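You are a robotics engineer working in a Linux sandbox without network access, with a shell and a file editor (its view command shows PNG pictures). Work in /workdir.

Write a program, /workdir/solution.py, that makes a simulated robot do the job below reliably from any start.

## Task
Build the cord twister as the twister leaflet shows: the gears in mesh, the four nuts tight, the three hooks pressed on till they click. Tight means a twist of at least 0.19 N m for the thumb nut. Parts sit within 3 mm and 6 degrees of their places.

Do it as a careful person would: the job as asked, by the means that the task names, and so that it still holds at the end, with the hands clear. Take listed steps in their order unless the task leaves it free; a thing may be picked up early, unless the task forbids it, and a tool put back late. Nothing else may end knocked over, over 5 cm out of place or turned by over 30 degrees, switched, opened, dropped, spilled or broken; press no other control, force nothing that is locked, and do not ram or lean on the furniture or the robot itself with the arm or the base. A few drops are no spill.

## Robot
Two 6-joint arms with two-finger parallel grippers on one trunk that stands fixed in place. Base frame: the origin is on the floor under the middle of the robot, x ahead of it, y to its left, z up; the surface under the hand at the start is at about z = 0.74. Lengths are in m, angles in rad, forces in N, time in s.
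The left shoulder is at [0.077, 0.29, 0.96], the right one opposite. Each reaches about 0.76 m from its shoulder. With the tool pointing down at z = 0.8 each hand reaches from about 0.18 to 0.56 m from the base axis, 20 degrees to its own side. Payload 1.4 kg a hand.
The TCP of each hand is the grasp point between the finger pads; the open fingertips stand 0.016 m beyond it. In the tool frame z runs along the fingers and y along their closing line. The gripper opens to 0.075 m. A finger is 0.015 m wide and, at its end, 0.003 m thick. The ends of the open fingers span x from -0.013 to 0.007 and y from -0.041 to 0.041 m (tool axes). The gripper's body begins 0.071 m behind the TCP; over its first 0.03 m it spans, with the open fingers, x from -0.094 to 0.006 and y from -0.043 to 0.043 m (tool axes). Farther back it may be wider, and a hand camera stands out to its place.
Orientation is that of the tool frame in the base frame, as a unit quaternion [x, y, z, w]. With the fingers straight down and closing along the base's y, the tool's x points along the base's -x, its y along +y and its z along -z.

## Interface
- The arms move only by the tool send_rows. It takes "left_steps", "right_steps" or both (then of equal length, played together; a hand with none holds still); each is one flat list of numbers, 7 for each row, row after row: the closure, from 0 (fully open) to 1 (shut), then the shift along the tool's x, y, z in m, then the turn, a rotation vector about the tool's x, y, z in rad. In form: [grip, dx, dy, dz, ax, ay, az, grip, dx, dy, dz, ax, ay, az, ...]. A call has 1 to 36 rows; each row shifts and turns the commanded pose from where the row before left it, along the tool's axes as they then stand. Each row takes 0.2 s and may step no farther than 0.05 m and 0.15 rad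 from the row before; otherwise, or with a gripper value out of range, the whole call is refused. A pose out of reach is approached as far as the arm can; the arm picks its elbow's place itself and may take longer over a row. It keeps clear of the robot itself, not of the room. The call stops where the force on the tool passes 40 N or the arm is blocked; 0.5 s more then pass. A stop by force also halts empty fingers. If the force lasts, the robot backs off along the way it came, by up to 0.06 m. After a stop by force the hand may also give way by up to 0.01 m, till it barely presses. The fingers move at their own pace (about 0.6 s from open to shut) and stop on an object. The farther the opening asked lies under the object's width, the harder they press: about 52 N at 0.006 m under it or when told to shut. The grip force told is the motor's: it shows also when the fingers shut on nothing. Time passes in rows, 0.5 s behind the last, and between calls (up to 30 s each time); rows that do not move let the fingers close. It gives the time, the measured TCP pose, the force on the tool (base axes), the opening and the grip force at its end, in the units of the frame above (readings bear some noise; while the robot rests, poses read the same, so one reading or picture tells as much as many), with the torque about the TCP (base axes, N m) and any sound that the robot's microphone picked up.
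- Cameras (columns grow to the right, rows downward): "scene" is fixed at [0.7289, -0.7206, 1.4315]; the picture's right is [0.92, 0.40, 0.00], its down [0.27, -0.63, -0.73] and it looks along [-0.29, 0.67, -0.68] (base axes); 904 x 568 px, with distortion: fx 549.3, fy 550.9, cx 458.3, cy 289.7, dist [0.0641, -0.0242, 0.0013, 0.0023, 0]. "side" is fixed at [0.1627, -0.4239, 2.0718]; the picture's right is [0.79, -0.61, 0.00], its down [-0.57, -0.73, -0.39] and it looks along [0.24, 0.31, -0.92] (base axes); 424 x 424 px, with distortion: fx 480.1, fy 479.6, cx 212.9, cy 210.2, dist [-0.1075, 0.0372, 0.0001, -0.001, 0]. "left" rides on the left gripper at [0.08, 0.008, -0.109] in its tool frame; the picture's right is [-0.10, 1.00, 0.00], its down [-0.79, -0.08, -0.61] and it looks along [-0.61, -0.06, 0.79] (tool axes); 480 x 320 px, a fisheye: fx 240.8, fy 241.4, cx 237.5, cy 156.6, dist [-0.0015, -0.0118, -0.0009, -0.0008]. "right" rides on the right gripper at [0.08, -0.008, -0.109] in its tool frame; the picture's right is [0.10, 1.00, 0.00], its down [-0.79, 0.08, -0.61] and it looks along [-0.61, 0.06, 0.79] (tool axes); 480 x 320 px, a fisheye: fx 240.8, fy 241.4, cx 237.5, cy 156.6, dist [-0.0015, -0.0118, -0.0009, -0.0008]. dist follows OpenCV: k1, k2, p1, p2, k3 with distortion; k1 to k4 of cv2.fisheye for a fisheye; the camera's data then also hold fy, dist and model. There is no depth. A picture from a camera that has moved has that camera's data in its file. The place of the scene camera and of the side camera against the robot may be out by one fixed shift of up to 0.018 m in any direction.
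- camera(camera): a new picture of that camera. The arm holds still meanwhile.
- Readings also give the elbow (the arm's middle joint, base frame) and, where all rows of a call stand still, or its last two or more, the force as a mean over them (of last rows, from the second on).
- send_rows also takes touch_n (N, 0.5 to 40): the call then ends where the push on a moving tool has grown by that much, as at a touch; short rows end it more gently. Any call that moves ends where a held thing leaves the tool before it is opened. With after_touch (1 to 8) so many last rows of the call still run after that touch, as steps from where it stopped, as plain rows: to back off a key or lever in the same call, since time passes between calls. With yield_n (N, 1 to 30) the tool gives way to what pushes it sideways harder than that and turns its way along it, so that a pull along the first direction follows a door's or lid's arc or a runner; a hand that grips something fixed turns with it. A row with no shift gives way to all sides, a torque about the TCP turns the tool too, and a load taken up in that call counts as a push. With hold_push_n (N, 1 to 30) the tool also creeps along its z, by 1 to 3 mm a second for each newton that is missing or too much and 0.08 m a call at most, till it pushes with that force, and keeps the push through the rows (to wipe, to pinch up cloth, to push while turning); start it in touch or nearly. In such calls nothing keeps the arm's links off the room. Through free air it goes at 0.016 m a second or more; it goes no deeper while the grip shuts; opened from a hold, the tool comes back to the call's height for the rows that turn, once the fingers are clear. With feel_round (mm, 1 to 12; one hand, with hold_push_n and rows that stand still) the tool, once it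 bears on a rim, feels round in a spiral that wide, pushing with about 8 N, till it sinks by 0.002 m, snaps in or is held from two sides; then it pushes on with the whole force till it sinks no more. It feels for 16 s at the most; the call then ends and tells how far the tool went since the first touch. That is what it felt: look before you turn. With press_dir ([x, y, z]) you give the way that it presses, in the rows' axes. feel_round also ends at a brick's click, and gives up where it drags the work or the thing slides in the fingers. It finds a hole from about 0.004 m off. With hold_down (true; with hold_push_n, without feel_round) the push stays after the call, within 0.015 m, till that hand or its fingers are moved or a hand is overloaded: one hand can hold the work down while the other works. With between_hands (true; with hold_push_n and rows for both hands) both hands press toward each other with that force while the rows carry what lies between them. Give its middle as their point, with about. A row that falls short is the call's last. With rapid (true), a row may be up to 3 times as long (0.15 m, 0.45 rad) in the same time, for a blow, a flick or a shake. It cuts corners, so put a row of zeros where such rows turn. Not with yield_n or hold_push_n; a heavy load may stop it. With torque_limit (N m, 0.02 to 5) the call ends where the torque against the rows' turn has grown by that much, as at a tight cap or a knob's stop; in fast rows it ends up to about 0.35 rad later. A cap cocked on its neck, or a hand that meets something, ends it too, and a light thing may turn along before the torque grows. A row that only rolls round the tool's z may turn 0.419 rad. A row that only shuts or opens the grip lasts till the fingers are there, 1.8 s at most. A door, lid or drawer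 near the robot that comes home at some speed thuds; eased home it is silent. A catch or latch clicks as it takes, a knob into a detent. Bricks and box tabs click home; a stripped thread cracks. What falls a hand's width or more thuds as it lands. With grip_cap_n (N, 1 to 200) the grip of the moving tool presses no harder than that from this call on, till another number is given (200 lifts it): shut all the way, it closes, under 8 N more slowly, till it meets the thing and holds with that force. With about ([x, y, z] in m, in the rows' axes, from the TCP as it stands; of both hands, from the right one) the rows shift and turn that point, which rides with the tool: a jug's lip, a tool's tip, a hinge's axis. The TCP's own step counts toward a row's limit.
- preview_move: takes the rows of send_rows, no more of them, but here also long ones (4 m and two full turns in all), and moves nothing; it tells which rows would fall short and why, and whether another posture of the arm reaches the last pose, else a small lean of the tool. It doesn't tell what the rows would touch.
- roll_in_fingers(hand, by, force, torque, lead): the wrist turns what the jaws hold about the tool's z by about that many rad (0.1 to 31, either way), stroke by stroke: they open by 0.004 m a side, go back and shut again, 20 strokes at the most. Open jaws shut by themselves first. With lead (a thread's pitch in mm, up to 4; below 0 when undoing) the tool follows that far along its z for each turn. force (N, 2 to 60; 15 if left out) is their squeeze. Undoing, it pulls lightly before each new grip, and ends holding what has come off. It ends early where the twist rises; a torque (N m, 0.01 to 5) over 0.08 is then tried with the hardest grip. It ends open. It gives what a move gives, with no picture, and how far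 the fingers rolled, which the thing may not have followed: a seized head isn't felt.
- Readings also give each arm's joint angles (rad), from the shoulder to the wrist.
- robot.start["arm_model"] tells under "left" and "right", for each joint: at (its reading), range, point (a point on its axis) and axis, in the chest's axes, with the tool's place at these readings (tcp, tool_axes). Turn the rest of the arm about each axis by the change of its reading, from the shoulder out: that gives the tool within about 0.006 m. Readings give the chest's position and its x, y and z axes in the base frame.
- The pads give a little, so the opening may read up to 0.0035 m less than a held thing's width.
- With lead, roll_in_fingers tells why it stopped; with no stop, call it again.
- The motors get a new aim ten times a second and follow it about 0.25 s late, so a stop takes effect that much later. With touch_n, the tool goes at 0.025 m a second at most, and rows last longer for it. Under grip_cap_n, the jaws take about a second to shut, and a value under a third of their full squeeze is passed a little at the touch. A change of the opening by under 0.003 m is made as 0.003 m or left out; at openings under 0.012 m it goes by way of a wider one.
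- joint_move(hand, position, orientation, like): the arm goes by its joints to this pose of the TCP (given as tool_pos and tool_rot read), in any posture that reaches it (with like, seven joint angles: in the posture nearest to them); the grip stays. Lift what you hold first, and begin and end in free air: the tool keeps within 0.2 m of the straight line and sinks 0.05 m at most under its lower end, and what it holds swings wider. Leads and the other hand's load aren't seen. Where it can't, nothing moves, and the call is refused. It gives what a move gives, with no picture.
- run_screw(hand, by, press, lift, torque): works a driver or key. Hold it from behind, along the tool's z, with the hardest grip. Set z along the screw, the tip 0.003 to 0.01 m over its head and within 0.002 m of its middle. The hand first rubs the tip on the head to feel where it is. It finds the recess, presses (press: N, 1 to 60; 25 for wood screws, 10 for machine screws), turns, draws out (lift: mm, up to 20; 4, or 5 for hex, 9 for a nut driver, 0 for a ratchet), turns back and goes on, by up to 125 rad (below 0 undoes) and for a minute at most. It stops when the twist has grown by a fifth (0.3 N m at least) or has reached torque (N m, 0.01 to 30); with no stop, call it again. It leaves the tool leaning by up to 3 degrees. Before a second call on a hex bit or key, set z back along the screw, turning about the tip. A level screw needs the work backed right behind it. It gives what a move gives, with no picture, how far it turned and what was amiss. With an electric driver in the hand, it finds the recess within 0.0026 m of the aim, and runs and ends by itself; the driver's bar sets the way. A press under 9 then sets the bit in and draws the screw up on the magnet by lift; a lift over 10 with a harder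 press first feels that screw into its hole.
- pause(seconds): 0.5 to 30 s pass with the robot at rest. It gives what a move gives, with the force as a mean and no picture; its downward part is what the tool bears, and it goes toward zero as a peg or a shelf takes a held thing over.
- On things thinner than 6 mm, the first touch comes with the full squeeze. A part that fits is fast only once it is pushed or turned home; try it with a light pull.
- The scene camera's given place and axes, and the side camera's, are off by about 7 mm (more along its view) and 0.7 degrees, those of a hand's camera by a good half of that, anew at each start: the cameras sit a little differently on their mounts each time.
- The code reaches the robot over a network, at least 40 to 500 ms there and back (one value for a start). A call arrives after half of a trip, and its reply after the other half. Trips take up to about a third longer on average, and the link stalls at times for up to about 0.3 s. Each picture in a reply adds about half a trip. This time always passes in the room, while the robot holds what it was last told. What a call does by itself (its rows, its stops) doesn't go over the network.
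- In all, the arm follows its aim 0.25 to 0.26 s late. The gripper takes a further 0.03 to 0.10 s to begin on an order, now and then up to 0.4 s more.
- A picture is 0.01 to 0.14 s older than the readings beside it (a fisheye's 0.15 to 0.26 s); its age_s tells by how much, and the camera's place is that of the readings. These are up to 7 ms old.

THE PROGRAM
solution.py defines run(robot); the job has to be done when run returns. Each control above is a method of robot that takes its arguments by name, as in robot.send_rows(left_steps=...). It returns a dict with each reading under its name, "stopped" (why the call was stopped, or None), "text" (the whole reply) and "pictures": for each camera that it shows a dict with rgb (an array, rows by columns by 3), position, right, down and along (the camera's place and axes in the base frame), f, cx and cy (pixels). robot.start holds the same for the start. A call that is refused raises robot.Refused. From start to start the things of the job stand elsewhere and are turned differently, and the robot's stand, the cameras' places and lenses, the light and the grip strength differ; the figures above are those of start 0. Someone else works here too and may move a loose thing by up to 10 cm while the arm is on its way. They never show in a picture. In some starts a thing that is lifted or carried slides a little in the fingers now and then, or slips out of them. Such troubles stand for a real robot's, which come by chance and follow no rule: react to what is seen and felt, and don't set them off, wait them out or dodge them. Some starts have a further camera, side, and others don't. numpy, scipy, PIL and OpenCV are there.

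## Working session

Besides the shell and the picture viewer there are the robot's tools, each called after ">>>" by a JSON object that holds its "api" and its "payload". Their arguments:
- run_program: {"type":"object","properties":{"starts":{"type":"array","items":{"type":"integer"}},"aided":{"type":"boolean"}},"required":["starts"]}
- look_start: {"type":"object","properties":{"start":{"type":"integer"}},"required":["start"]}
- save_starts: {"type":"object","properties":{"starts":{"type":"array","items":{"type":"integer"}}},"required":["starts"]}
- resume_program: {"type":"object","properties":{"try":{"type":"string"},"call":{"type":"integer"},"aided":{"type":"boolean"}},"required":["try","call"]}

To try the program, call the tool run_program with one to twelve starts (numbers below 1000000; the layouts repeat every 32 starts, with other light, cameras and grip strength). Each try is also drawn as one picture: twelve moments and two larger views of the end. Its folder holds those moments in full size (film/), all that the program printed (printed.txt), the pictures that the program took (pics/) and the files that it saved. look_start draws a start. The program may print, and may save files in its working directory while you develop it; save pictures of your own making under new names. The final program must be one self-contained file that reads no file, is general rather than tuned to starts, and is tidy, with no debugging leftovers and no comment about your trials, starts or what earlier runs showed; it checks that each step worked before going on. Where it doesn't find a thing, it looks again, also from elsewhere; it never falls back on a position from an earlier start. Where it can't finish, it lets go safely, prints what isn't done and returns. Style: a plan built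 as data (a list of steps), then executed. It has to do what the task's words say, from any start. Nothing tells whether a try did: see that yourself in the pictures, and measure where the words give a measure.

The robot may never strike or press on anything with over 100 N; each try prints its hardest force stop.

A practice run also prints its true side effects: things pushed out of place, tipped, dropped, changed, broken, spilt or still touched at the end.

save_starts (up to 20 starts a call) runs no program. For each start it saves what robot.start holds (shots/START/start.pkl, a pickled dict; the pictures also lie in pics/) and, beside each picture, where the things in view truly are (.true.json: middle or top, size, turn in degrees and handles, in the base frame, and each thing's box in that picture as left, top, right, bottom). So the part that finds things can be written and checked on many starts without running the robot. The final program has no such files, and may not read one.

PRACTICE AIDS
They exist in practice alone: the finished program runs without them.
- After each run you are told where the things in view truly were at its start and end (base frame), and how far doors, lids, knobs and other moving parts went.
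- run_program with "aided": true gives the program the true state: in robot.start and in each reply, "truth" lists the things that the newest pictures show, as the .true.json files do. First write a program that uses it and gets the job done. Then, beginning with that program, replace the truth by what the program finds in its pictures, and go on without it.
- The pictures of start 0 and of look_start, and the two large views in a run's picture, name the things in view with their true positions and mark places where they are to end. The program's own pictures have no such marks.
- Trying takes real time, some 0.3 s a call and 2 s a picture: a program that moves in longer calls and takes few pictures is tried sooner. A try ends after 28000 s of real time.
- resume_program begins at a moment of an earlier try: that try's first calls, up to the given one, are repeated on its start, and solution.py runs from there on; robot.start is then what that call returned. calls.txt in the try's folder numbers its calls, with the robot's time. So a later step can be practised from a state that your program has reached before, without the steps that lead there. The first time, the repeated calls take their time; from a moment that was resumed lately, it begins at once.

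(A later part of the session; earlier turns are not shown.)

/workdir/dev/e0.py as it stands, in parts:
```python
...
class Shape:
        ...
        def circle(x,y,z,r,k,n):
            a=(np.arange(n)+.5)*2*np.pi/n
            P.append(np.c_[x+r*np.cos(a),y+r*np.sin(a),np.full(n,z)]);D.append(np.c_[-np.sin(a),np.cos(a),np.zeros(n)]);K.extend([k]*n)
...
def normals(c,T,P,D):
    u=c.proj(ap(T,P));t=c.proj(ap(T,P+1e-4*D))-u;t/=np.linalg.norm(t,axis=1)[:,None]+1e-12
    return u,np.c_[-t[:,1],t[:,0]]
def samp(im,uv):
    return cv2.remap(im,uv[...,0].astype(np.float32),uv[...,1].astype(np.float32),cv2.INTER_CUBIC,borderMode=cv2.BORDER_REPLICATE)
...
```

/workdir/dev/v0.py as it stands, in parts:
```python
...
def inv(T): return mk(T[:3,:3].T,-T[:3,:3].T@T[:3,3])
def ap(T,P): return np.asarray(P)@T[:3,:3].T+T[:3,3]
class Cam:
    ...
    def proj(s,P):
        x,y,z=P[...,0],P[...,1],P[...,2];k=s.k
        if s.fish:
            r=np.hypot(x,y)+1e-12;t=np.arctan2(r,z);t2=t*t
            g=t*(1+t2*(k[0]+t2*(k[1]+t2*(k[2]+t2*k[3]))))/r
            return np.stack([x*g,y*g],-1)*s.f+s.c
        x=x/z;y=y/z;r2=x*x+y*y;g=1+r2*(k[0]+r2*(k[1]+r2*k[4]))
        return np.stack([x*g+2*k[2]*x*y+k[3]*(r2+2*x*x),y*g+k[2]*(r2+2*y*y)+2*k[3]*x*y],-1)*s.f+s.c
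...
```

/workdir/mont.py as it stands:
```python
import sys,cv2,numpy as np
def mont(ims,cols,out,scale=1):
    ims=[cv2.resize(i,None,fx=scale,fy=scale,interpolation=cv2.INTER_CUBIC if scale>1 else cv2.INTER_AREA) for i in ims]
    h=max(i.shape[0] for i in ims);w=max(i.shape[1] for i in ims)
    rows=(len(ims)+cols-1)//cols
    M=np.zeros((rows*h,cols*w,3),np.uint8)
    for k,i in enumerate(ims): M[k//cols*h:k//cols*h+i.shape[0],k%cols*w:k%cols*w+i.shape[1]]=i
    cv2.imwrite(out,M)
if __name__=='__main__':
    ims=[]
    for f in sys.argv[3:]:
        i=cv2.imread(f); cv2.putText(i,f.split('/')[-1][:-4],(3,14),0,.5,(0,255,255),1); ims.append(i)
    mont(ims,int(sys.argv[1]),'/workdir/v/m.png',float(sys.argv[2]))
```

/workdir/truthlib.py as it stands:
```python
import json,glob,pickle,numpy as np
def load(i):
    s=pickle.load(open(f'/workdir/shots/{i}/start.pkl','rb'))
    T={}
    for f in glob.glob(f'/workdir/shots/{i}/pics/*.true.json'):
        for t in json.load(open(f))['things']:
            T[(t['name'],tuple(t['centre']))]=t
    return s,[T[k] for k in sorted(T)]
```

>>> {"api": "run_program", "payload": {"starts": [5,22], "aided": true}}

```text
start 5: the program ran to its end; ended at 126 s after 85 calls; force stops 0; side effects: none; picture: runs/006_start5/film.png
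truly, at the start (base frame, m): drive gear middle [0.539, 0.395, 0.783], turned 103.0 degrees; small gear middle [0.415, 0.29, 0.8], turned -90.0 degrees; small gear middle [0.355, 0.29, 0.8], turned -90.0 degrees; small gear middle [0.295, 0.29, 0.8], turned -90.0 degrees; spacer middle [0.373, -0.033, 0.766], turned 15.0 degrees; spacer middle [0.323, -0.025, 0.766], turned -96.0 degrees; spacer middle [0.312, -0.184, 0.766], turned 34.0 degrees; spacer middle [0.307, -0.138, 0.766], turned 159.0 degrees; gear cover middle [0.472, -0.107, 0.775], turned -90.0 degrees; thumb nut middle [0.322, 0.023, 0.755], turned -70.0 degrees; thumb nut middle [0.229, 0.132, 0.751], turned 63.0 degrees; thumb nut middle [0.341, -0.265, 0.747], turned 42.0 degrees; thumb nut middle [0.396, -0.224, 0.747], turned -178.0 degrees; strand hook middle [0.257, 0.218, 0.756], turned 117.0 degrees; strand hook middle [0.284, 0.355, 0.756], turned -38.0 degrees; strand hook middle [0.274, 0.396, 0.756], turned 25.0 degrees
truly, at the end (base frame, m): drive gear middle [0.539, 0.395, 0.783], turned 103.0 degrees; small gear middle [0.415, 0.29, 0.8], turned -90.0 degrees; small gear middle [0.355, 0.29, 0.8], turned -90.0 degrees; small gear middle [0.295, 0.29, 0.8], turned -90.0 degrees; spacer middle [0.373, -0.033, 0.766], turned 15.0 degrees; spacer middle [0.323, -0.025, 0.766], turned -96.0 degrees; spacer middle [0.312, -0.184, 0.766], turned 34.0 degrees; spacer middle [0.307, -0.138, 0.766], turned 159.0 degrees; gear cover middle [0.472, -0.107, 0.775], turned -90.0 degrees; thumb nut middle [0.322, 0.023, 0.755], turned -70.0 degrees; thumb nut middle [0.229, 0.132, 0.751], turned 63.0 degrees; thumb nut middle [0.341, -0.265, 0.747], turned 42.0 degrees; thumb nut middle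 [0.396, -0.224, 0.747], turned -178.0 degrees; strand hook middle [0.257, 0.218, 0.756], turned 117.0 degrees; strand hook middle [0.284, 0.355, 0.756], turned -38.0 degrees; strand hook middle [0.274, 0.396, 0.756], turned 25.0 degrees

start 22: the program ran to its end; ended at 134 s after 93 calls; force stops 0; side effects: none; picture: runs/006_start22/film.png
truly, at the start (base frame, m): drive gear middle [0.314, 0.286, 0.783], turned 40.0 degrees; small gear middle [0.465, 0.19, 0.8], turned -90.0 degrees; small gear middle [0.405, 0.19, 0.8], turned -90.0 degrees; small gear middle [0.345, 0.19, 0.8], turned -90.0 degrees; spacer middle [0.521, -0.103, 0.766], turned -166.0 degrees; spacer middle [0.581, -0.101, 0.766], turned 158.0 degrees; spacer middle [0.566, -0.381, 0.758], turned -47.0 degrees; spacer middle [0.427, -0.288, 0.766], turned -177.0 degrees; gear cover middle [0.522, -0.207, 0.775], turned -90.0 degrees; thumb nut middle [0.408, -0.115, 0.755], turned 23.0 degrees; thumb nut middle [0.322, -0.083, 0.755], turned -56.0 degrees; thumb nut middle [0.297, -0.338, 0.747], turned -134.0 degrees; thumb nut middle [0.38, -0.214, 0.755], turned -3.0 degrees; strand hook middle [0.576, 0.25, 0.756], turned 62.0 degrees; strand hook middle [0.402, 0.284, 0.756], turned 57.0 degrees; strand hook middle [0.519, 0.224, 0.756], turned 94.0 degrees
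truly, at the end (base frame, m): drive gear middle [0.314, 0.286, 0.783], turned 40.0 degrees; small gear middle [0.465, 0.19, 0.8], turned -90.0 degrees; small gear middle [0.405, 0.19, 0.8], turned -90.0 degrees; small gear middle [0.345, 0.19, 0.8], turned -90.0 degrees; spacer middle [0.521, -0.103, 0.766], turned -166.0 degrees; spacer middle [0.581, -0.101, 0.766], turned 158.0 degrees; spacer middle [0.566, -0.381, 0.758], turned -47.0 degrees; spacer middle [0.427, -0.288, 0.766], turned -177.0 degrees; gear cover middle [0.522, -0.207, 0.775], turned -90.0 degrees; thumb nut middle [0.408, -0.115, 0.755], turned 23.0 degrees; thumb nut middle [0.322, -0.083, 0.755], turned -56.0 degrees; thumb nut middle [0.297, -0.338, 0.747], turned -134.0 degrees; thumb nut middle [0.38, -0.214, 0.755], turned -3.0 degrees; strand hook middle [0.576, 0.25, 0.756], turned 62.0 degrees; strand hook middle [0.402, 0.284, 0.756], turned 57.0 degrees; strand hook middle [0.519, 0.224, 0.756], turned 94.0 degrees
```

```bash
cd /workdir; cat > dev/t5.py <<'E'
import sys; sys.path[:0]=['/workdir','/workdir/dev']
from e0 import *
from mont import mont
def tagged(run):
    L=pickle.load(open(f'/workdir/runs/{run}/log.pkl','rb'))
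    return L[0][1],[(l[4],l[1],Cam(l[2]['pictures'][l[1]]),l[3]) for l in L if l[0]=='pic']
if __name__=='__main__':
  ims=[]
  for run in('006_start5','006_start22'):
    st,P=tagged(run);print([p[0] for p in P])
    tr=lambda n:[np.array(t['centre']) for t in st['truth'] if t['name']==n]
    C=dict(drive=tr('drive gear')[0],small=tr('small gear')[1],hook=tr('strand hook')[1],nut=tr('thumb nut')[2],spacer=tr('spacer')[1])
    for tag,h,c,r in P:
        if tag in C:
            u=c.proj(ap(inv(c.T),C[tag]));ims.append(cv2.getRectSubPix(c.rgb[:,:,::-1].copy(),(110,110),tuple(u)))
  mont(ims,10,'/workdir/v/a.png',1.7)
  mont([c.rgb[:,:,::-1] for t,h,c,r in P if t=='hand'],3,'/workdir/v/b.png',1.3)
E
python3 dev/t5.py
```

```text
['finger', 'finger', 'finger', 'finger', 'finger', 'base', 'base', 'base', 'base', 'base', 'base', 'drive', 'drive', 'small', 'small', 'small', 'small', 'small', 'small', 'small', 'small', 'finger', 'finger', 'finger', 'finger', 'finger', 'cover', 'cover', 'cover', 'cover', 'cover', 'cover', 'cover', 'cover', 'cover', 'cover', 'hand', 'hand', 'hand']
['finger', 'finger', 'finger', 'finger', 'finger', 'base', 'drive', 'drive', 'drive', 'drive', 'drive', 'drive', 'small', 'small', 'small', 'small', 'small', 'small', 'small', 'small', 'finger', 'finger', 'finger', 'finger', 'finger', 'base', 'base', 'base', 'base', 'base', 'cover', 'cover', 'cover', 'cover', 'cover', 'cover', 'cover', 'cover', 'cover', 'cover', 'hand', 'hand', 'hand']
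```

View /workdir/v/a.png

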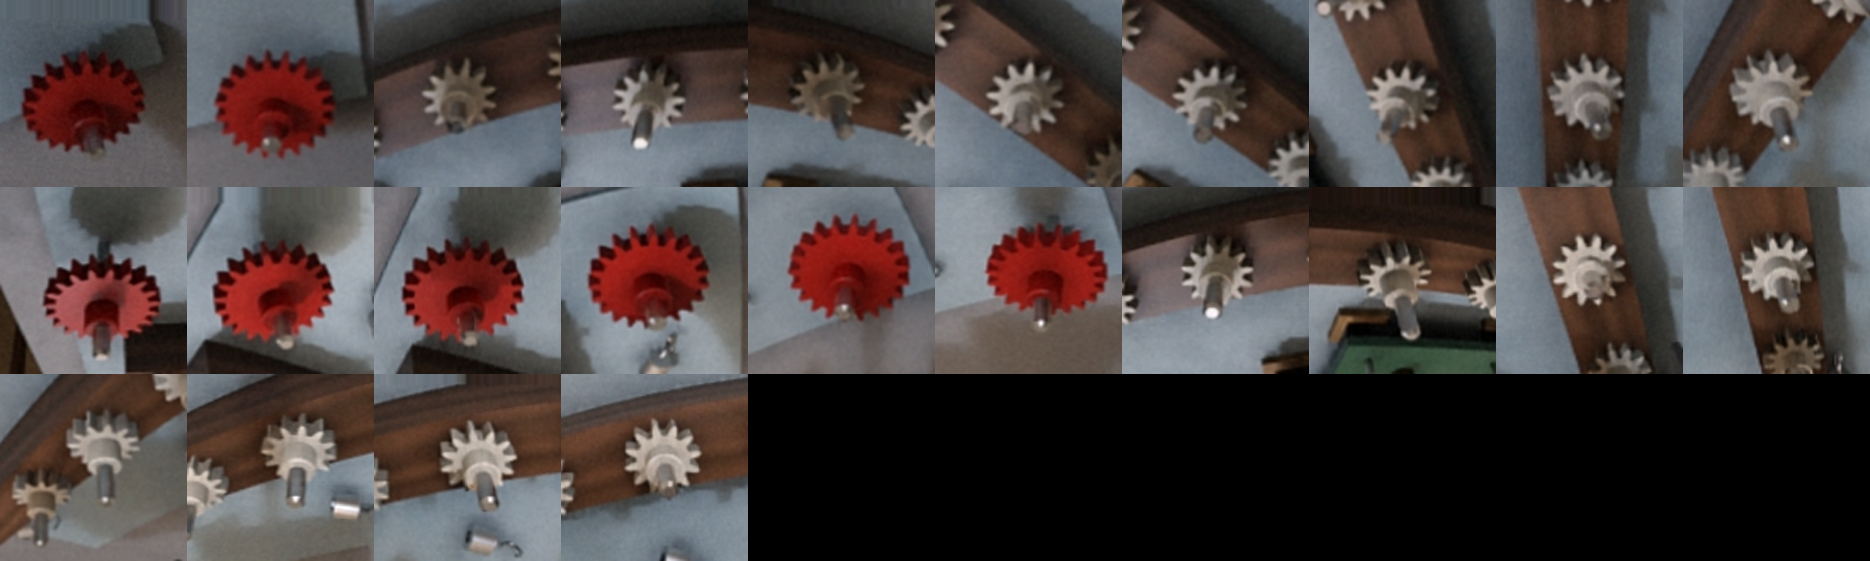

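View /workdir/v/b.png

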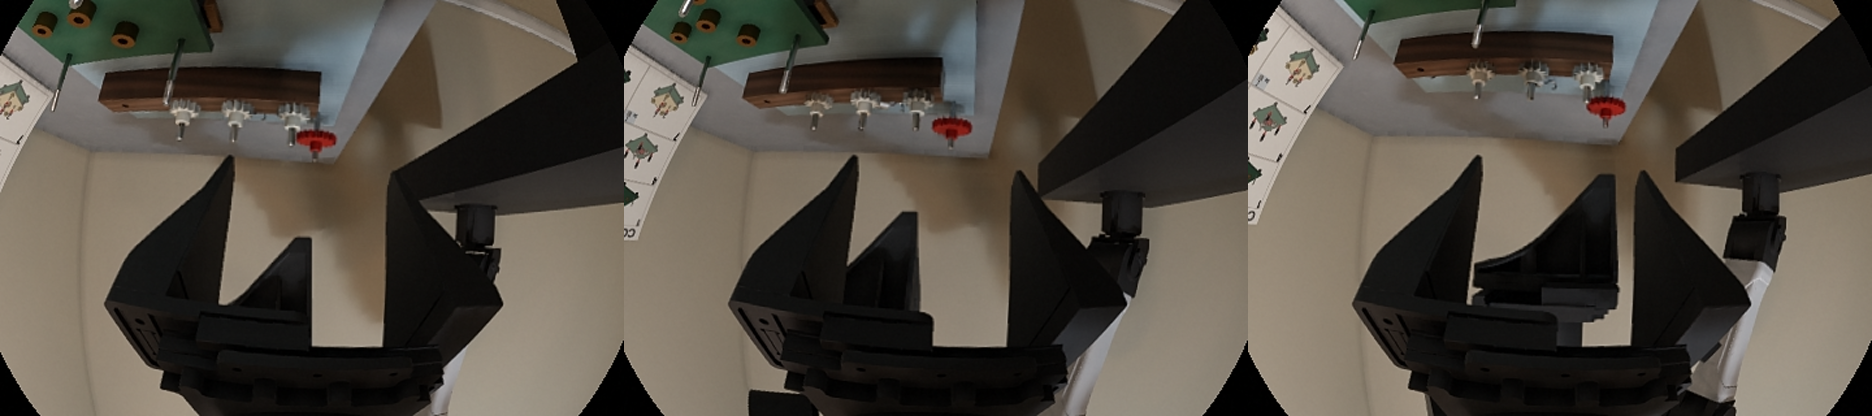

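```bash
cd /workdir; cat > dev/t6.py <<'E'
import sys; sys.path[:0]=['/workdir','/workdir/dev']
from t5 import *
from truthlib import load
def nominal(c,r,h):
    return inv(mk(Rot.from_quat(r[h+'_tool_rot']).as_matrix(),r[h+'_tool_pos']))@c.T
G=[]
for run in('006_start5','006_start22'):
    st,P=tagged(run)
    for h in('left','right'): G.append((h,[(c,r[h+'_grip_width'],nominal(c,r,h)) for t,k,c,r in P if t=='finger' and k==h]))
for i in range(32):
    s,_=load(i)
    for h in('left','right'):
        c=Cam(s['pictures'][h]);G.append((h,[(c,s[h+'_grip_width'],nominal(c,s,h))]))
NOM={}
for h in('left','right'):
    M=np.array([v[2] for k,g in G if k==h for v in g]);NOM[h]=mk(Rot.from_matrix(M[:,:3,:3]).mean().as_matrix(),M[:,:3,3].mean(0));print(h,NOM[h],M[:,:3,3].std(0))
zi=np.array([.016,.005,-.01,-.025,-.04]);zo=np.array([.016,.003,-.010,-.022,-.035,-.05])
g=np.r_[[-.005,-.012,-.022,-.034,-.053],[.003,.005,.008,.015,.022,.029],[.006]*6,.016,0]
def model(g,w,eye):
    P=[];D=[];S=[]
    def poly(V,n,tag):
        for a,b in zip(V[:-1],V[1:]):
            u=(np.arange(n)[:,None]+.5)/n;P.append(a+(b-a)*u);D.append(np.tile((b-a)/np.linalg.norm(b-a),(n,1)));S.extend([tag]*n)
    for s in(-1,1):
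        y=w/2+g[18]
        if abs(w/2)-s*eye[1]>.004 and w>.01: poly(np.c_[g[:5],np.full(5,s*y),zi],6,s)
        poly(np.c_[g[11:17],s*(y+g[5:11]),zo],6,s)
    return np.vstack(P),np.vstack(D),np.array(S)
def outward(u,n,P,w,S):
    inner=abs(abs(P[:,1])-w/2)<.0015
    sg=np.where(inner,-S,S)*np.sign(n[:,0]);return n*sg[:,None]
def fd(c,u,n,R):
    s=np.arange(-R-.5,R+.51,.5);I=samp(c.im,u[:,None]+s[None,:,None]*n[:,None]).mean(2);gr=I[:,2:]-I[:,:-2];s=s[1:-1]
    j=np.clip((gr*np.exp(-.5*(s/R*1.5)**2)).argmax(1),1,len(s)-2);i=np.arange(len(u));a,b,d=gr[i,j-1],gr[i,j],gr[i,j+1]
    return s[j]+np.clip(.25*(a-d)/np.minimum(a-2*b+d,-1e-6),-.5,.5),np.clip((b-2)/8,0,1)
X=np.zeros((len(G),6));pri=np.r_[[.004]*3,[.007]*3]
for k,(h,V) in enumerate(G):
    c,w,_=V[0];best=[]
    for dx in np.arange(-.012,.0121,.001):
        for dy in np.arange(-.012,.0121,.001):
            T=inv(NOM[h]@tw([dx,dy,0,0,0,0]));P,D,S=model(g,w,NOM[h][:3,3]);u,n=normals(c,T,P,D);n=outward(u,n,P,w,S)
            best.append(((samp(c.im,(u+3*n)[:,None])-samp(c.im,(u-3*n)[:,None])).mean(2).clip(-30,30).mean(),dx,dy))
    X[k,:2]=max(best)[1:]
g0=g.copy();gp=np.r_[.0005,[.01]*4,[.01]*6,.0002,[.003]*5,1e-5,.0003]
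for R in(8,8,6,5,4,3,3,2,2,2,2):
    Hs=np.diag(1/gp**2);bs=(g-g0)/gp**2;back=[];rs=[]
    for k,(h,V) in enumerate(G):
        H=np.zeros((25,25));b=np.zeros(25);H[:6,:6]=np.diag(1/pri**2);b[:6]=X[k]/pri**2
        for c,w,_ in V:
            M=NOM[h]@tw(X[k]);P,D,S=model(g,w,M[:3,3]);u,n=normals(c,inv(M),P,D);n=outward(u,n,P,w,S);off,ww=fd(c,u,n,R);m=u+off[:,None]*n
            r,J=jac(lambda x:((c.proj(ap(inv(NOM[h]@tw(X[k]+x[:6])),model(g+x[6:],w,M[:3,3])[0]))-m)*n).sum(1),np.zeros(25))
            W=ww/(1+(r/(.2*R))**2)/.5**2;H+=J.T@(W[:,None]*J);b+=J.T@(W*r);rs.append(np.median(abs(r[ww>.5])))
        A=np.linalg.inv(H[:6,:6]);Hs+=H[6:,6:]-H[6:,:6]@A@H[:6,6:];bs+=b[6:]-H[6:,:6]@A@b[:6];back.append((A,H[:6,6:],b[:6]))
    d=-np.linalg.solve(Hs,bs);g+=d
    for k,(A,B,b) in enumerate(back):X[k]-=A@(b+B@d)
    print(R,np.median(rs),np.max(rs))
print((g*1000).round(1));print(X.mean(0)*1000,X.std(0)*1000);print(X[:4]*1000)
ims=[]
for k,j in((0,0),(0,3),(3,2),(3,4)):
    h,V=G[k];c,w,_=V[j];M=NOM[h]@tw(X[k]);im=cv2.resize(c.rgb[:,:,::-1],None,fx=3,fy=3,interpolation=cv2.INTER_CUBIC)
    for u in np.vstack([c.proj(ap(inv(M),model(g,w,M[:3,3])[0])),c.proj(ap(inv(M),[[x,s*w/2,z] for s in(1,-1) for x,z in((0,0),(.006,.016),(-.005,.016),(.006,-.03),(.006,-.06))]))]): cv2.circle(im,tuple(int(round(x)) for x in (u+.5)*3-.5),2,(255,0,255),-1)
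    ims.append(im[340:860,220:1220])
mont(ims,2,'/workdir/v/a.png',.9)
E
time python3 dev/t6.py
```

```text
left [[-0.0977 -0.7871 -0.609   0.0797]
 [ 0.9952 -0.0769 -0.0601  0.0078]
 [ 0.0005 -0.612   0.7909 -0.1095]
 [ 0.      0.      0.      1.    ]] [0.0006 0.0005 0.0003]
right [[ 0.0974 -0.7871 -0.6092  0.0803]
 [ 0.9952  0.0773  0.0592 -0.0077]
 [ 0.0004 -0.612   0.7908 -0.109 ]
 [ 0.      0.      0.      1.    ]] [0.0005 0.0005 0.0002]
8 1.7161334007776996 3.0650497525449327
8 0.32562344893439776 1.8964314497618853
6 0.15313610806842107 1.0071149958907182
5 0.1449818722881097 1.012267956022757
4 0.14073842018664623 1.073914937657391
3 0.13419968634707427 1.1481277048382919
3 0.13450517505262224 1.2509324028865043
2 0.12740990891910206 1.3028526603942243
2 0.13100003450900286 1.420656129692142
2 0.12902405485312407 1.4258014261406151
2 0.12438997626118717 1.4436630308309826
[ -7.2 -17.7 -27.2 -36.6 -46.9   2.3   4.2   6.6   9.4  14.7  20.3   6.3   6.8   6.7   8.4   8.6   9.   16.    0.6]
[-0.0093 -0.9974  1.3674  0.5247  2.753   1.0838] [2.1154 2.1417 4.4142 3.9338 2.6205 5.594 ]
[[-0.1301 -5.8601 -1.6324 11.1768  1.2578  5.193 ]
 [-0.3937 -1.3347  6.738   4.3428  5.9974 -1.3637]
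 [-0.2101 -0.0057 -2.6836  3.9405  5.7639 -0.9681]
 [-1.9039  1.6366  1.242   0.5123  1.2259 -7.5814]]
real	0m22.822s
user	0m22.661s
sys	0m0.332s
```

View /workdir/v/a.png

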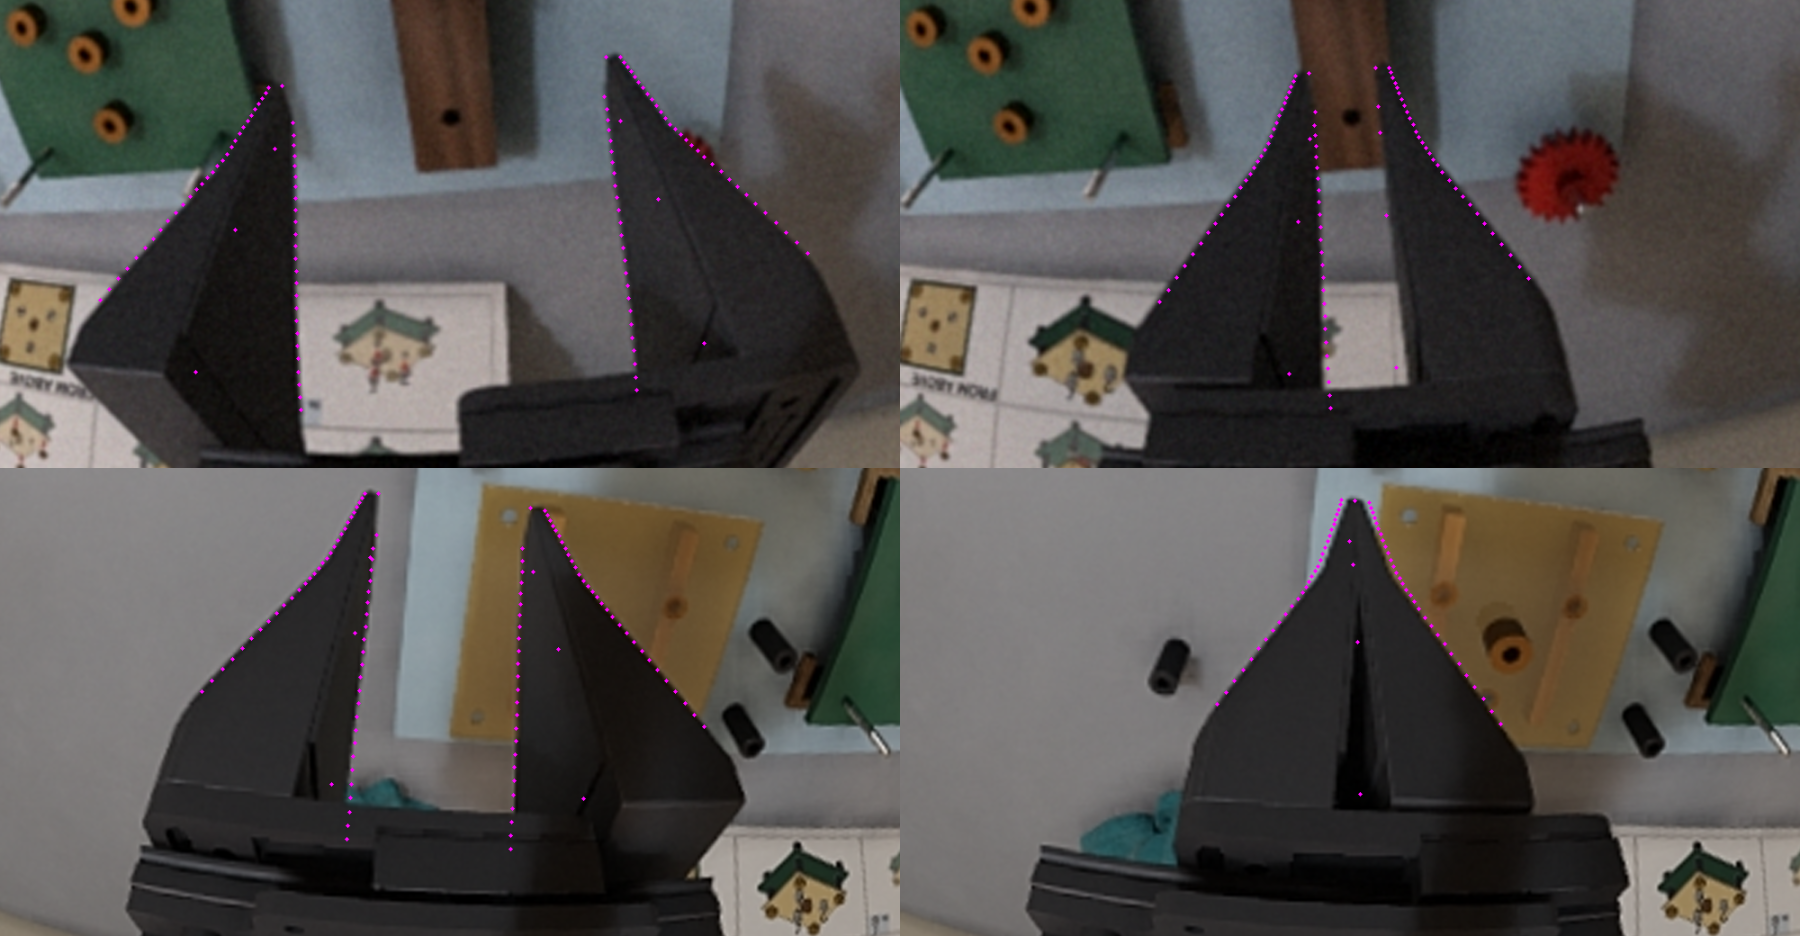

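```bash
cd /workdir
mkdir -p src; cat > src/a_head.py <<'E'
"""Builds the cord twister with two arms, guided by the hand cameras."""
import itertools

import cv2
import numpy as np
from scipy.spatial.transform import Rotation

MM = 0.001
DEG = np.pi / 180
UP = np.array([0.0, 0.0, 1.0])


class Trouble(Exception):
    """A step did not work out; the message says what was seen or felt."""


# ---------------------------------------------------------------- poses

def unit(v):
    v = np.asarray(v, float)
    return v / (np.linalg.norm(v, axis=-1, keepdims=True) + 1e-12)


def wrap(angle, period=2 * np.pi):
    return (angle + period / 2) % period - period / 2


def turn(vector):
    """Rotation matrices of rotation vectors."""
    vector = np.array(vector, float)
    if vector.ndim == 1:
        return cv2.Rodrigues(vector)[0]
    return Rotation.from_rotvec(vector.reshape(-1, 3)).as_matrix().reshape(vector.shape + (3,))


def turn_vector(matrix):
    return Rotation.from_matrix(matrix[..., :3, :3]).as_rotvec()


def about(axis, angle):
    return turn(np.multiply.outer(angle, np.eye(3)["xyz".index(axis)]))


def pose(rotation=np.eye(3), place=(0, 0, 0)):
    rotation, place = np.asarray(rotation, float), np.asarray(place, float)
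    result = np.zeros(np.broadcast_shapes(rotation.shape[:-2], place.shape[:-1]) + (4, 4))
    result[..., :3, :3], result[..., :3, 3], result[..., 3, 3] = rotation, place, 1
    return result


def inverse(frame):
    back = np.swapaxes(frame[..., :3, :3], -1, -2)
    return pose(back, -(back @ frame[..., :3, 3:])[..., 0])


def apply(frame, points):
    moved = np.asarray(points, float) @ np.swapaxes(frame[..., :3, :3], -1, -2)
    return moved + (frame[..., None, :3, 3] if frame.ndim > 2 and np.ndim(points) > 1 else frame[..., :3, 3])


def shifted(frame, shift):
    return pose(frame[..., :3, :3], frame[..., :3, 3] + shift)


def nudged(frame, step):
    """The frame shifted by step[:3] and turned about its origin by step[3:], in its parent's axes."""
    step = np.asarray(step, float)
    return pose(turn(step[..., 3:]) @ frame[..., :3, :3], frame[..., :3, 3] + step[..., :3])


def difference(frame, other):
    """The step that nudges other into frame."""
    spin = turn_vector(frame[..., :3, :3] @ np.swapaxes(other[..., :3, :3], -1, -2))
    return np.concatenate([frame[..., :3, 3] - other[..., :3, 3], spin], -1)


def swung(frame, centre, vector):
    """The frame turned about the point centre."""
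    rotation = turn(vector)
    return pose(rotation, centre - rotation @ centre) @ frame


def heading(vector):
    return np.arctan2(vector[..., 1], vector[..., 0])


def tool_axes(yaw, tilt):
    """Fingers down, then tipped by tilt toward the heading yaw; the closing line stays level."""
    return about("z", yaw) @ about("y", np.pi - np.asarray(tilt))


def align(source, target):
    """The least rotation vector that takes the direction source to target."""
    axis = np.cross(unit(source), unit(target))
    return unit(axis) * np.arctan2(np.linalg.norm(axis), unit(source) @ unit(target))


def spread(place, spin):
    """Covariance of a pose from its standard deviations."""
    return np.diag(np.r_[np.broadcast_to(place, 3), np.broadcast_to(spin, 3)] ** 2.0)


def jacobian(function, x, h=1e-6):
    value = function(x)
    return value, np.stack([(function(x + h * e) - value) / h for e in np.eye(len(x))], -1)


def grid(*axes):
    return [a.ravel() for a in np.meshgrid(*axes, indexing="ij")]

E
cat > src/b_arm.py <<'E'

# ---------------------------------------------------------------- arm

class Arm:
    """Closed-form kinematics. Joints: heading, shoulder, elbow, wrist pitch, wrist sway, roll."""

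    def __init__(self, model, chest):
        used = [0, 1, 3, 4, 5, 6]
        at, limits = np.array(model["at"])[used], np.array(model["range"])[used]
        point = np.array(model["point"])[used] + chest
        axes = Rotation.from_matrix(np.array(model["tool_axes"]).T).as_matrix()
        self.start = pose(axes, np.array(model["tcp"]) + chest)
        self.root = np.r_[point[0, :2], point[1, 2]]
        self.stand_off = np.linalg.norm(point[1] - self.root)
        self.upper, self.fore = np.linalg.norm(point[2:4] - point[1:3], axis=1)
        self.crook = at[2] - np.linalg.norm(align(point[2] - point[1], point[3] - point[2]))
        sway_axis = unit(np.array(model["axis"])[used][4])
        wrist = point[4] + sway_axis * ((point[3] - point[4]) @ sway_axis)
        self.neck = np.linalg.norm(wrist - point[3])
        self.reach = axes.T @ (self.start[:3, 3] - wrist) * [1, 0, 1]
        self.low = np.r_[-2.0, limits[1, 0], self.crook + 0.15, limits[3, 0], limits[4, 0] - np.pi / 2, limits[5, 0]]
        self.high = np.r_[2.0, limits[1:4, 1], limits[4, 1] - np.pi / 2, limits[5, 1]]

    @staticmethod
    def _plane(angle):
        out = np.stack([np.cos(angle), np.sin(angle), 0 * angle], -1)
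        return out, np.cross(UP, out), lambda a: np.sin(a)[..., None] * out + np.cos(a)[..., None] * UP

    def forward(self, joints):
        head, shoulder, elbow, pitch, sway, roll = np.moveaxis(np.asarray(joints, float), -1, 0)
        out, side, lean = self._plane(head)
        total = shoulder + elbow + pitch
        wrist = (self.root + self.stand_off * out + self.upper * lean(shoulder)
                 + self.fore * lean(shoulder + elbow - self.crook) + self.neck * lean(total))
        z = np.cos(sway)[..., None] * lean(total) + np.sin(sway)[..., None] * side
        level = lean(total + np.pi / 2)
        x = np.cos(roll)[..., None] * level + np.sin(roll)[..., None] * np.cross(z, level)
        axes = np.stack([x, np.cross(z, x), z], -1)
        return pose(axes, wrist + axes @ self.reach)

    def joints(self, frame):
        x, z = frame[..., :3, 0], frame[..., :3, 2]
        wrist = frame[..., :3, 3] - frame[..., :3, :3] @ self.reach - self.root
        head = heading(wrist)
        out, side, lean = self._plane(head)
        total = np.arctan2((z * out).sum(-1), z[..., 2]) % (2 * np.pi)
        sway = np.arcsin(np.clip((z * side).sum(-1), -1, 1))
        level = lean(total + np.pi / 2)
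        roll = np.arctan2((x * np.cross(z, level)).sum(-1), (x * level).sum(-1))
        link = wrist - self.stand_off * out - self.neck * lean(total)
        cosine = ((link ** 2).sum(-1) - self.upper ** 2 - self.fore ** 2) / (2 * self.upper * self.fore)
        bend = np.arccos(np.clip(cosine, -1, 1))
        shoulder = (np.arctan2((link * out).sum(-1), link[..., 2])
                    - np.arctan2(self.fore * np.sin(bend), self.upper + self.fore * np.cos(bend)))
        elbow = bend + self.crook
        return np.stack([head, shoulder, elbow, total - shoulder - elbow, sway, roll], -1)

    def margin(self, joints):
        """How far the nearest joint is from its end; below zero out of reach."""
        return np.minimum(joints - self.low, self.high - joints).min(-1)

E
cat > dev/t7.py <<'E'
import sys,pickle; sys.path[:0]=['/workdir']
exec(open('/workdir/src/a_head.py').read()+open('/workdir/src/b_arm.py').read())
np.set_printoptions(precision=4,suppress=True,linewidth=200)
for run in('005_start5','005_start7','006_start22'):
  L=pickle.load(open(f'/workdir/runs/{run}/log.pkl','rb'));st=L[0][1]
  for h in('left','right'):
    A=Arm(st['arm_model'][h],np.array([0,0,.96]))
    def cam(p): return pose(Rotation.from_matrix(np.array([p['right'],p['down'],p['along']]).T).as_matrix(),p['position'])
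    M=inverse(A.start)@cam(st['pictures'][h])
    print(A.root,np.array([A.stand_off,A.upper,A.fore,A.crook,A.neck]),A.reach,M[:3,3],turn_vector(M),A.joints(A.start),st['arm_model'][h]['at'])
    E=[];Dq=[];prev=None;C=[];J=[]
    for i,l in enumerate(L):
        if l[0]=='go' and l[1]==h:
            qc=A.joints(pose(l[3],l[2]));r=l[4];T=pose(Rotation.from_quat(r[h+'_tool_rot']).as_matrix(),r[h+'_tool_pos'])
            if prev is not None and L[min(i+1,len(L)-1)][0]=='pic' and L[i+1][1]==h:
                qm=A.joints(cam(L[i+1][2]['pictures'][h])@inverse(M));E.append(qm-qc);Dq.append(qc-prev);C.append(difference(A.forward(qm),T))
                J.append(abs(qm+[0,0,0,0,0,0])-abs(np.array(r[h+'_joint angles'])[[0,1,3,4,5,6]]-[0,0,0,0,np.pi/2,0]))
            prev=qc
    E=np.array(E)*1e3;Dq=np.array(Dq)
    print('  lag',(-E*np.sign(Dq)).mean(0).round(1),'sd',(E*np.sign(Dq)).std(0).round(1),'mean',E.mean(0).round(1),'cam-vs-read',(np.array(C).std(0)*1e3).round(2),'joint',(np.std(J,0)*1e3).round(1))
E
python3 dev/t7.py
```

```text
[0.06 0.3  0.96] [0.02   0.264  0.2523 0.24   0.074 ] [0.044  0.     0.1662] [ 0.0795  0.0075 -0.1096] [-0.4952 -0.547   1.6024] [-0.1735  0.0905  1.6183  1.4348  0.0032 -0.1718] [0.17349, 0.09076, 0.0, 1.61827, 1.43466, 1.57411, 0.17174]
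  lag [-0.4  1.3 -0.8 -1.5  2.6  2.3] sd [2.5 3.1 5.5 6.2 3.3 2.7] mean [ 0.7  0.2  2.7 -3.9 -1.4 -1.1] cam-vs-read [0.36 0.33 0.29 0.98 1.   1.  ] joint [1.2 1.5 1.6 1.  1.2 1.2]
[ 0.06 -0.3   0.96] [0.02   0.264  0.2523 0.24   0.0741] [0.044  0.     0.1663] [ 0.0803 -0.0076 -0.1092] [-0.5317 -0.4833  1.4165] [ 0.7884  0.3374  1.4099  1.3899 -0.0012  0.7867] [0.78837, 0.33772, 0.0, 1.40988, 1.38963, 1.57202, 0.78662]
  lag [-0.   1.1 -3.5 -0.4  1.4  2.6] sd [ 2.2  5.1 10.2  6.8  2.6  4.2] mean [ 1.4  2.7 -7.4  3.8  0.4  3.4] cam-vs-read [0.18 0.2  0.29 0.94 1.04 1.26] joint [0.8 1.2 2.  1.1 1.1 1.5]
[0.06 0.3  0.96] [0.02   0.264  0.2522 0.2404 0.0741] [ 0.044  -0.      0.1663] [ 0.0786  0.007  -0.108 ] [-0.4959 -0.5482  1.601 ] [-0.4061  0.0525  1.6058  1.4841 -0.0048 -0.4038] [0.40596, 0.05253, 0.0, 1.60588, 1.48405, 1.56591, 0.40352]
  lag [ 0.1 -0.2 -1.4 -1.   1.8  2.9] sd [1.9 4.9 8.7 6.4 2.7 2.6] mean [ 1.1 -0.7 -1.  -0.9 -1.2 -0.1] cam-vs-read [0.59 0.24 0.39 0.95 1.43 0.83] joint [0.8 2.5 5.9 2.9 0.7 1.2]
[ 0.06 -0.3   0.96] [0.02   0.264  0.2522 0.2402 0.0739] [0.0439 0.     0.1663] [ 0.08  -0.007 -0.109] [-0.5329 -0.4841  1.415 ] [ 0.7654  0.2905  1.4725  1.3754 -0.0013  0.7639] [0.76533, 0.2906, 0.0, 1.47253, 1.37532, 1.57202, 0.76376]
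  lag [0.6 1.5 4.7 1.7 2.  2.2] sd [ 1.2  8.6 15.3 11.6  2.4  2.3] mean [-0.5 -5.5 11.5 -9.3 -0.1  0.6] cam-vs-read [0.4  0.35 0.28 0.83 0.9  0.97] joint [0.9 2.8 5.4 2.7 0.8 1.2]
[0.06 0.3  0.96] [0.02   0.264  0.2522 0.2402 0.074 ] [ 0.044  -0.      0.1663] [ 0.079   0.0073 -0.1097] [-0.4952 -0.547   1.6   ] [-0.5     0.2035  1.583   1.3568 -0.0032 -0.4978] [0.50004, 0.20316, 0.0, 1.58301, 1.35699, 1.56748, 0.49777]
  lag [ 1.1 -0.1 -1.  -1.2  1.8  1.3] sd [3.6 3.9 3.5 4.1 3.5 3.8] mean [-1.3 -3.2  8.  -7.3  0.  -1. ] cam-vs-read [0.64 0.63 0.37 1.16 1.56 0.98] joint [2.3 3.7 2.4 2.5 1.  2.3]
[ 0.06 -0.3   0.96] [0.02   0.2639 0.2523 0.2402 0.074 ] [0.0441 0.     0.1663] [ 0.0808 -0.0073 -0.1088] [-0.5325 -0.483   1.4141] [0.4966 0.2145 1.3949 1.5299 0.0046 0.4938] [0.49655, 0.2145, 0.0, 1.39504, 1.52961, 1.56608, 0.49375]
  lag [-0.6  3.   3.1  2.   2.   2.4] sd [2.4 4.8 8.6 6.9 2.4 2.4] mean [ 2.1 -4.4  5.9 -3.2 -0.6  2.1] cam-vs-read [0.26 0.48 0.23 0.97 1.15 0.57] joint [1.  2.5 4.1 2.5 1.2 0.7]
```

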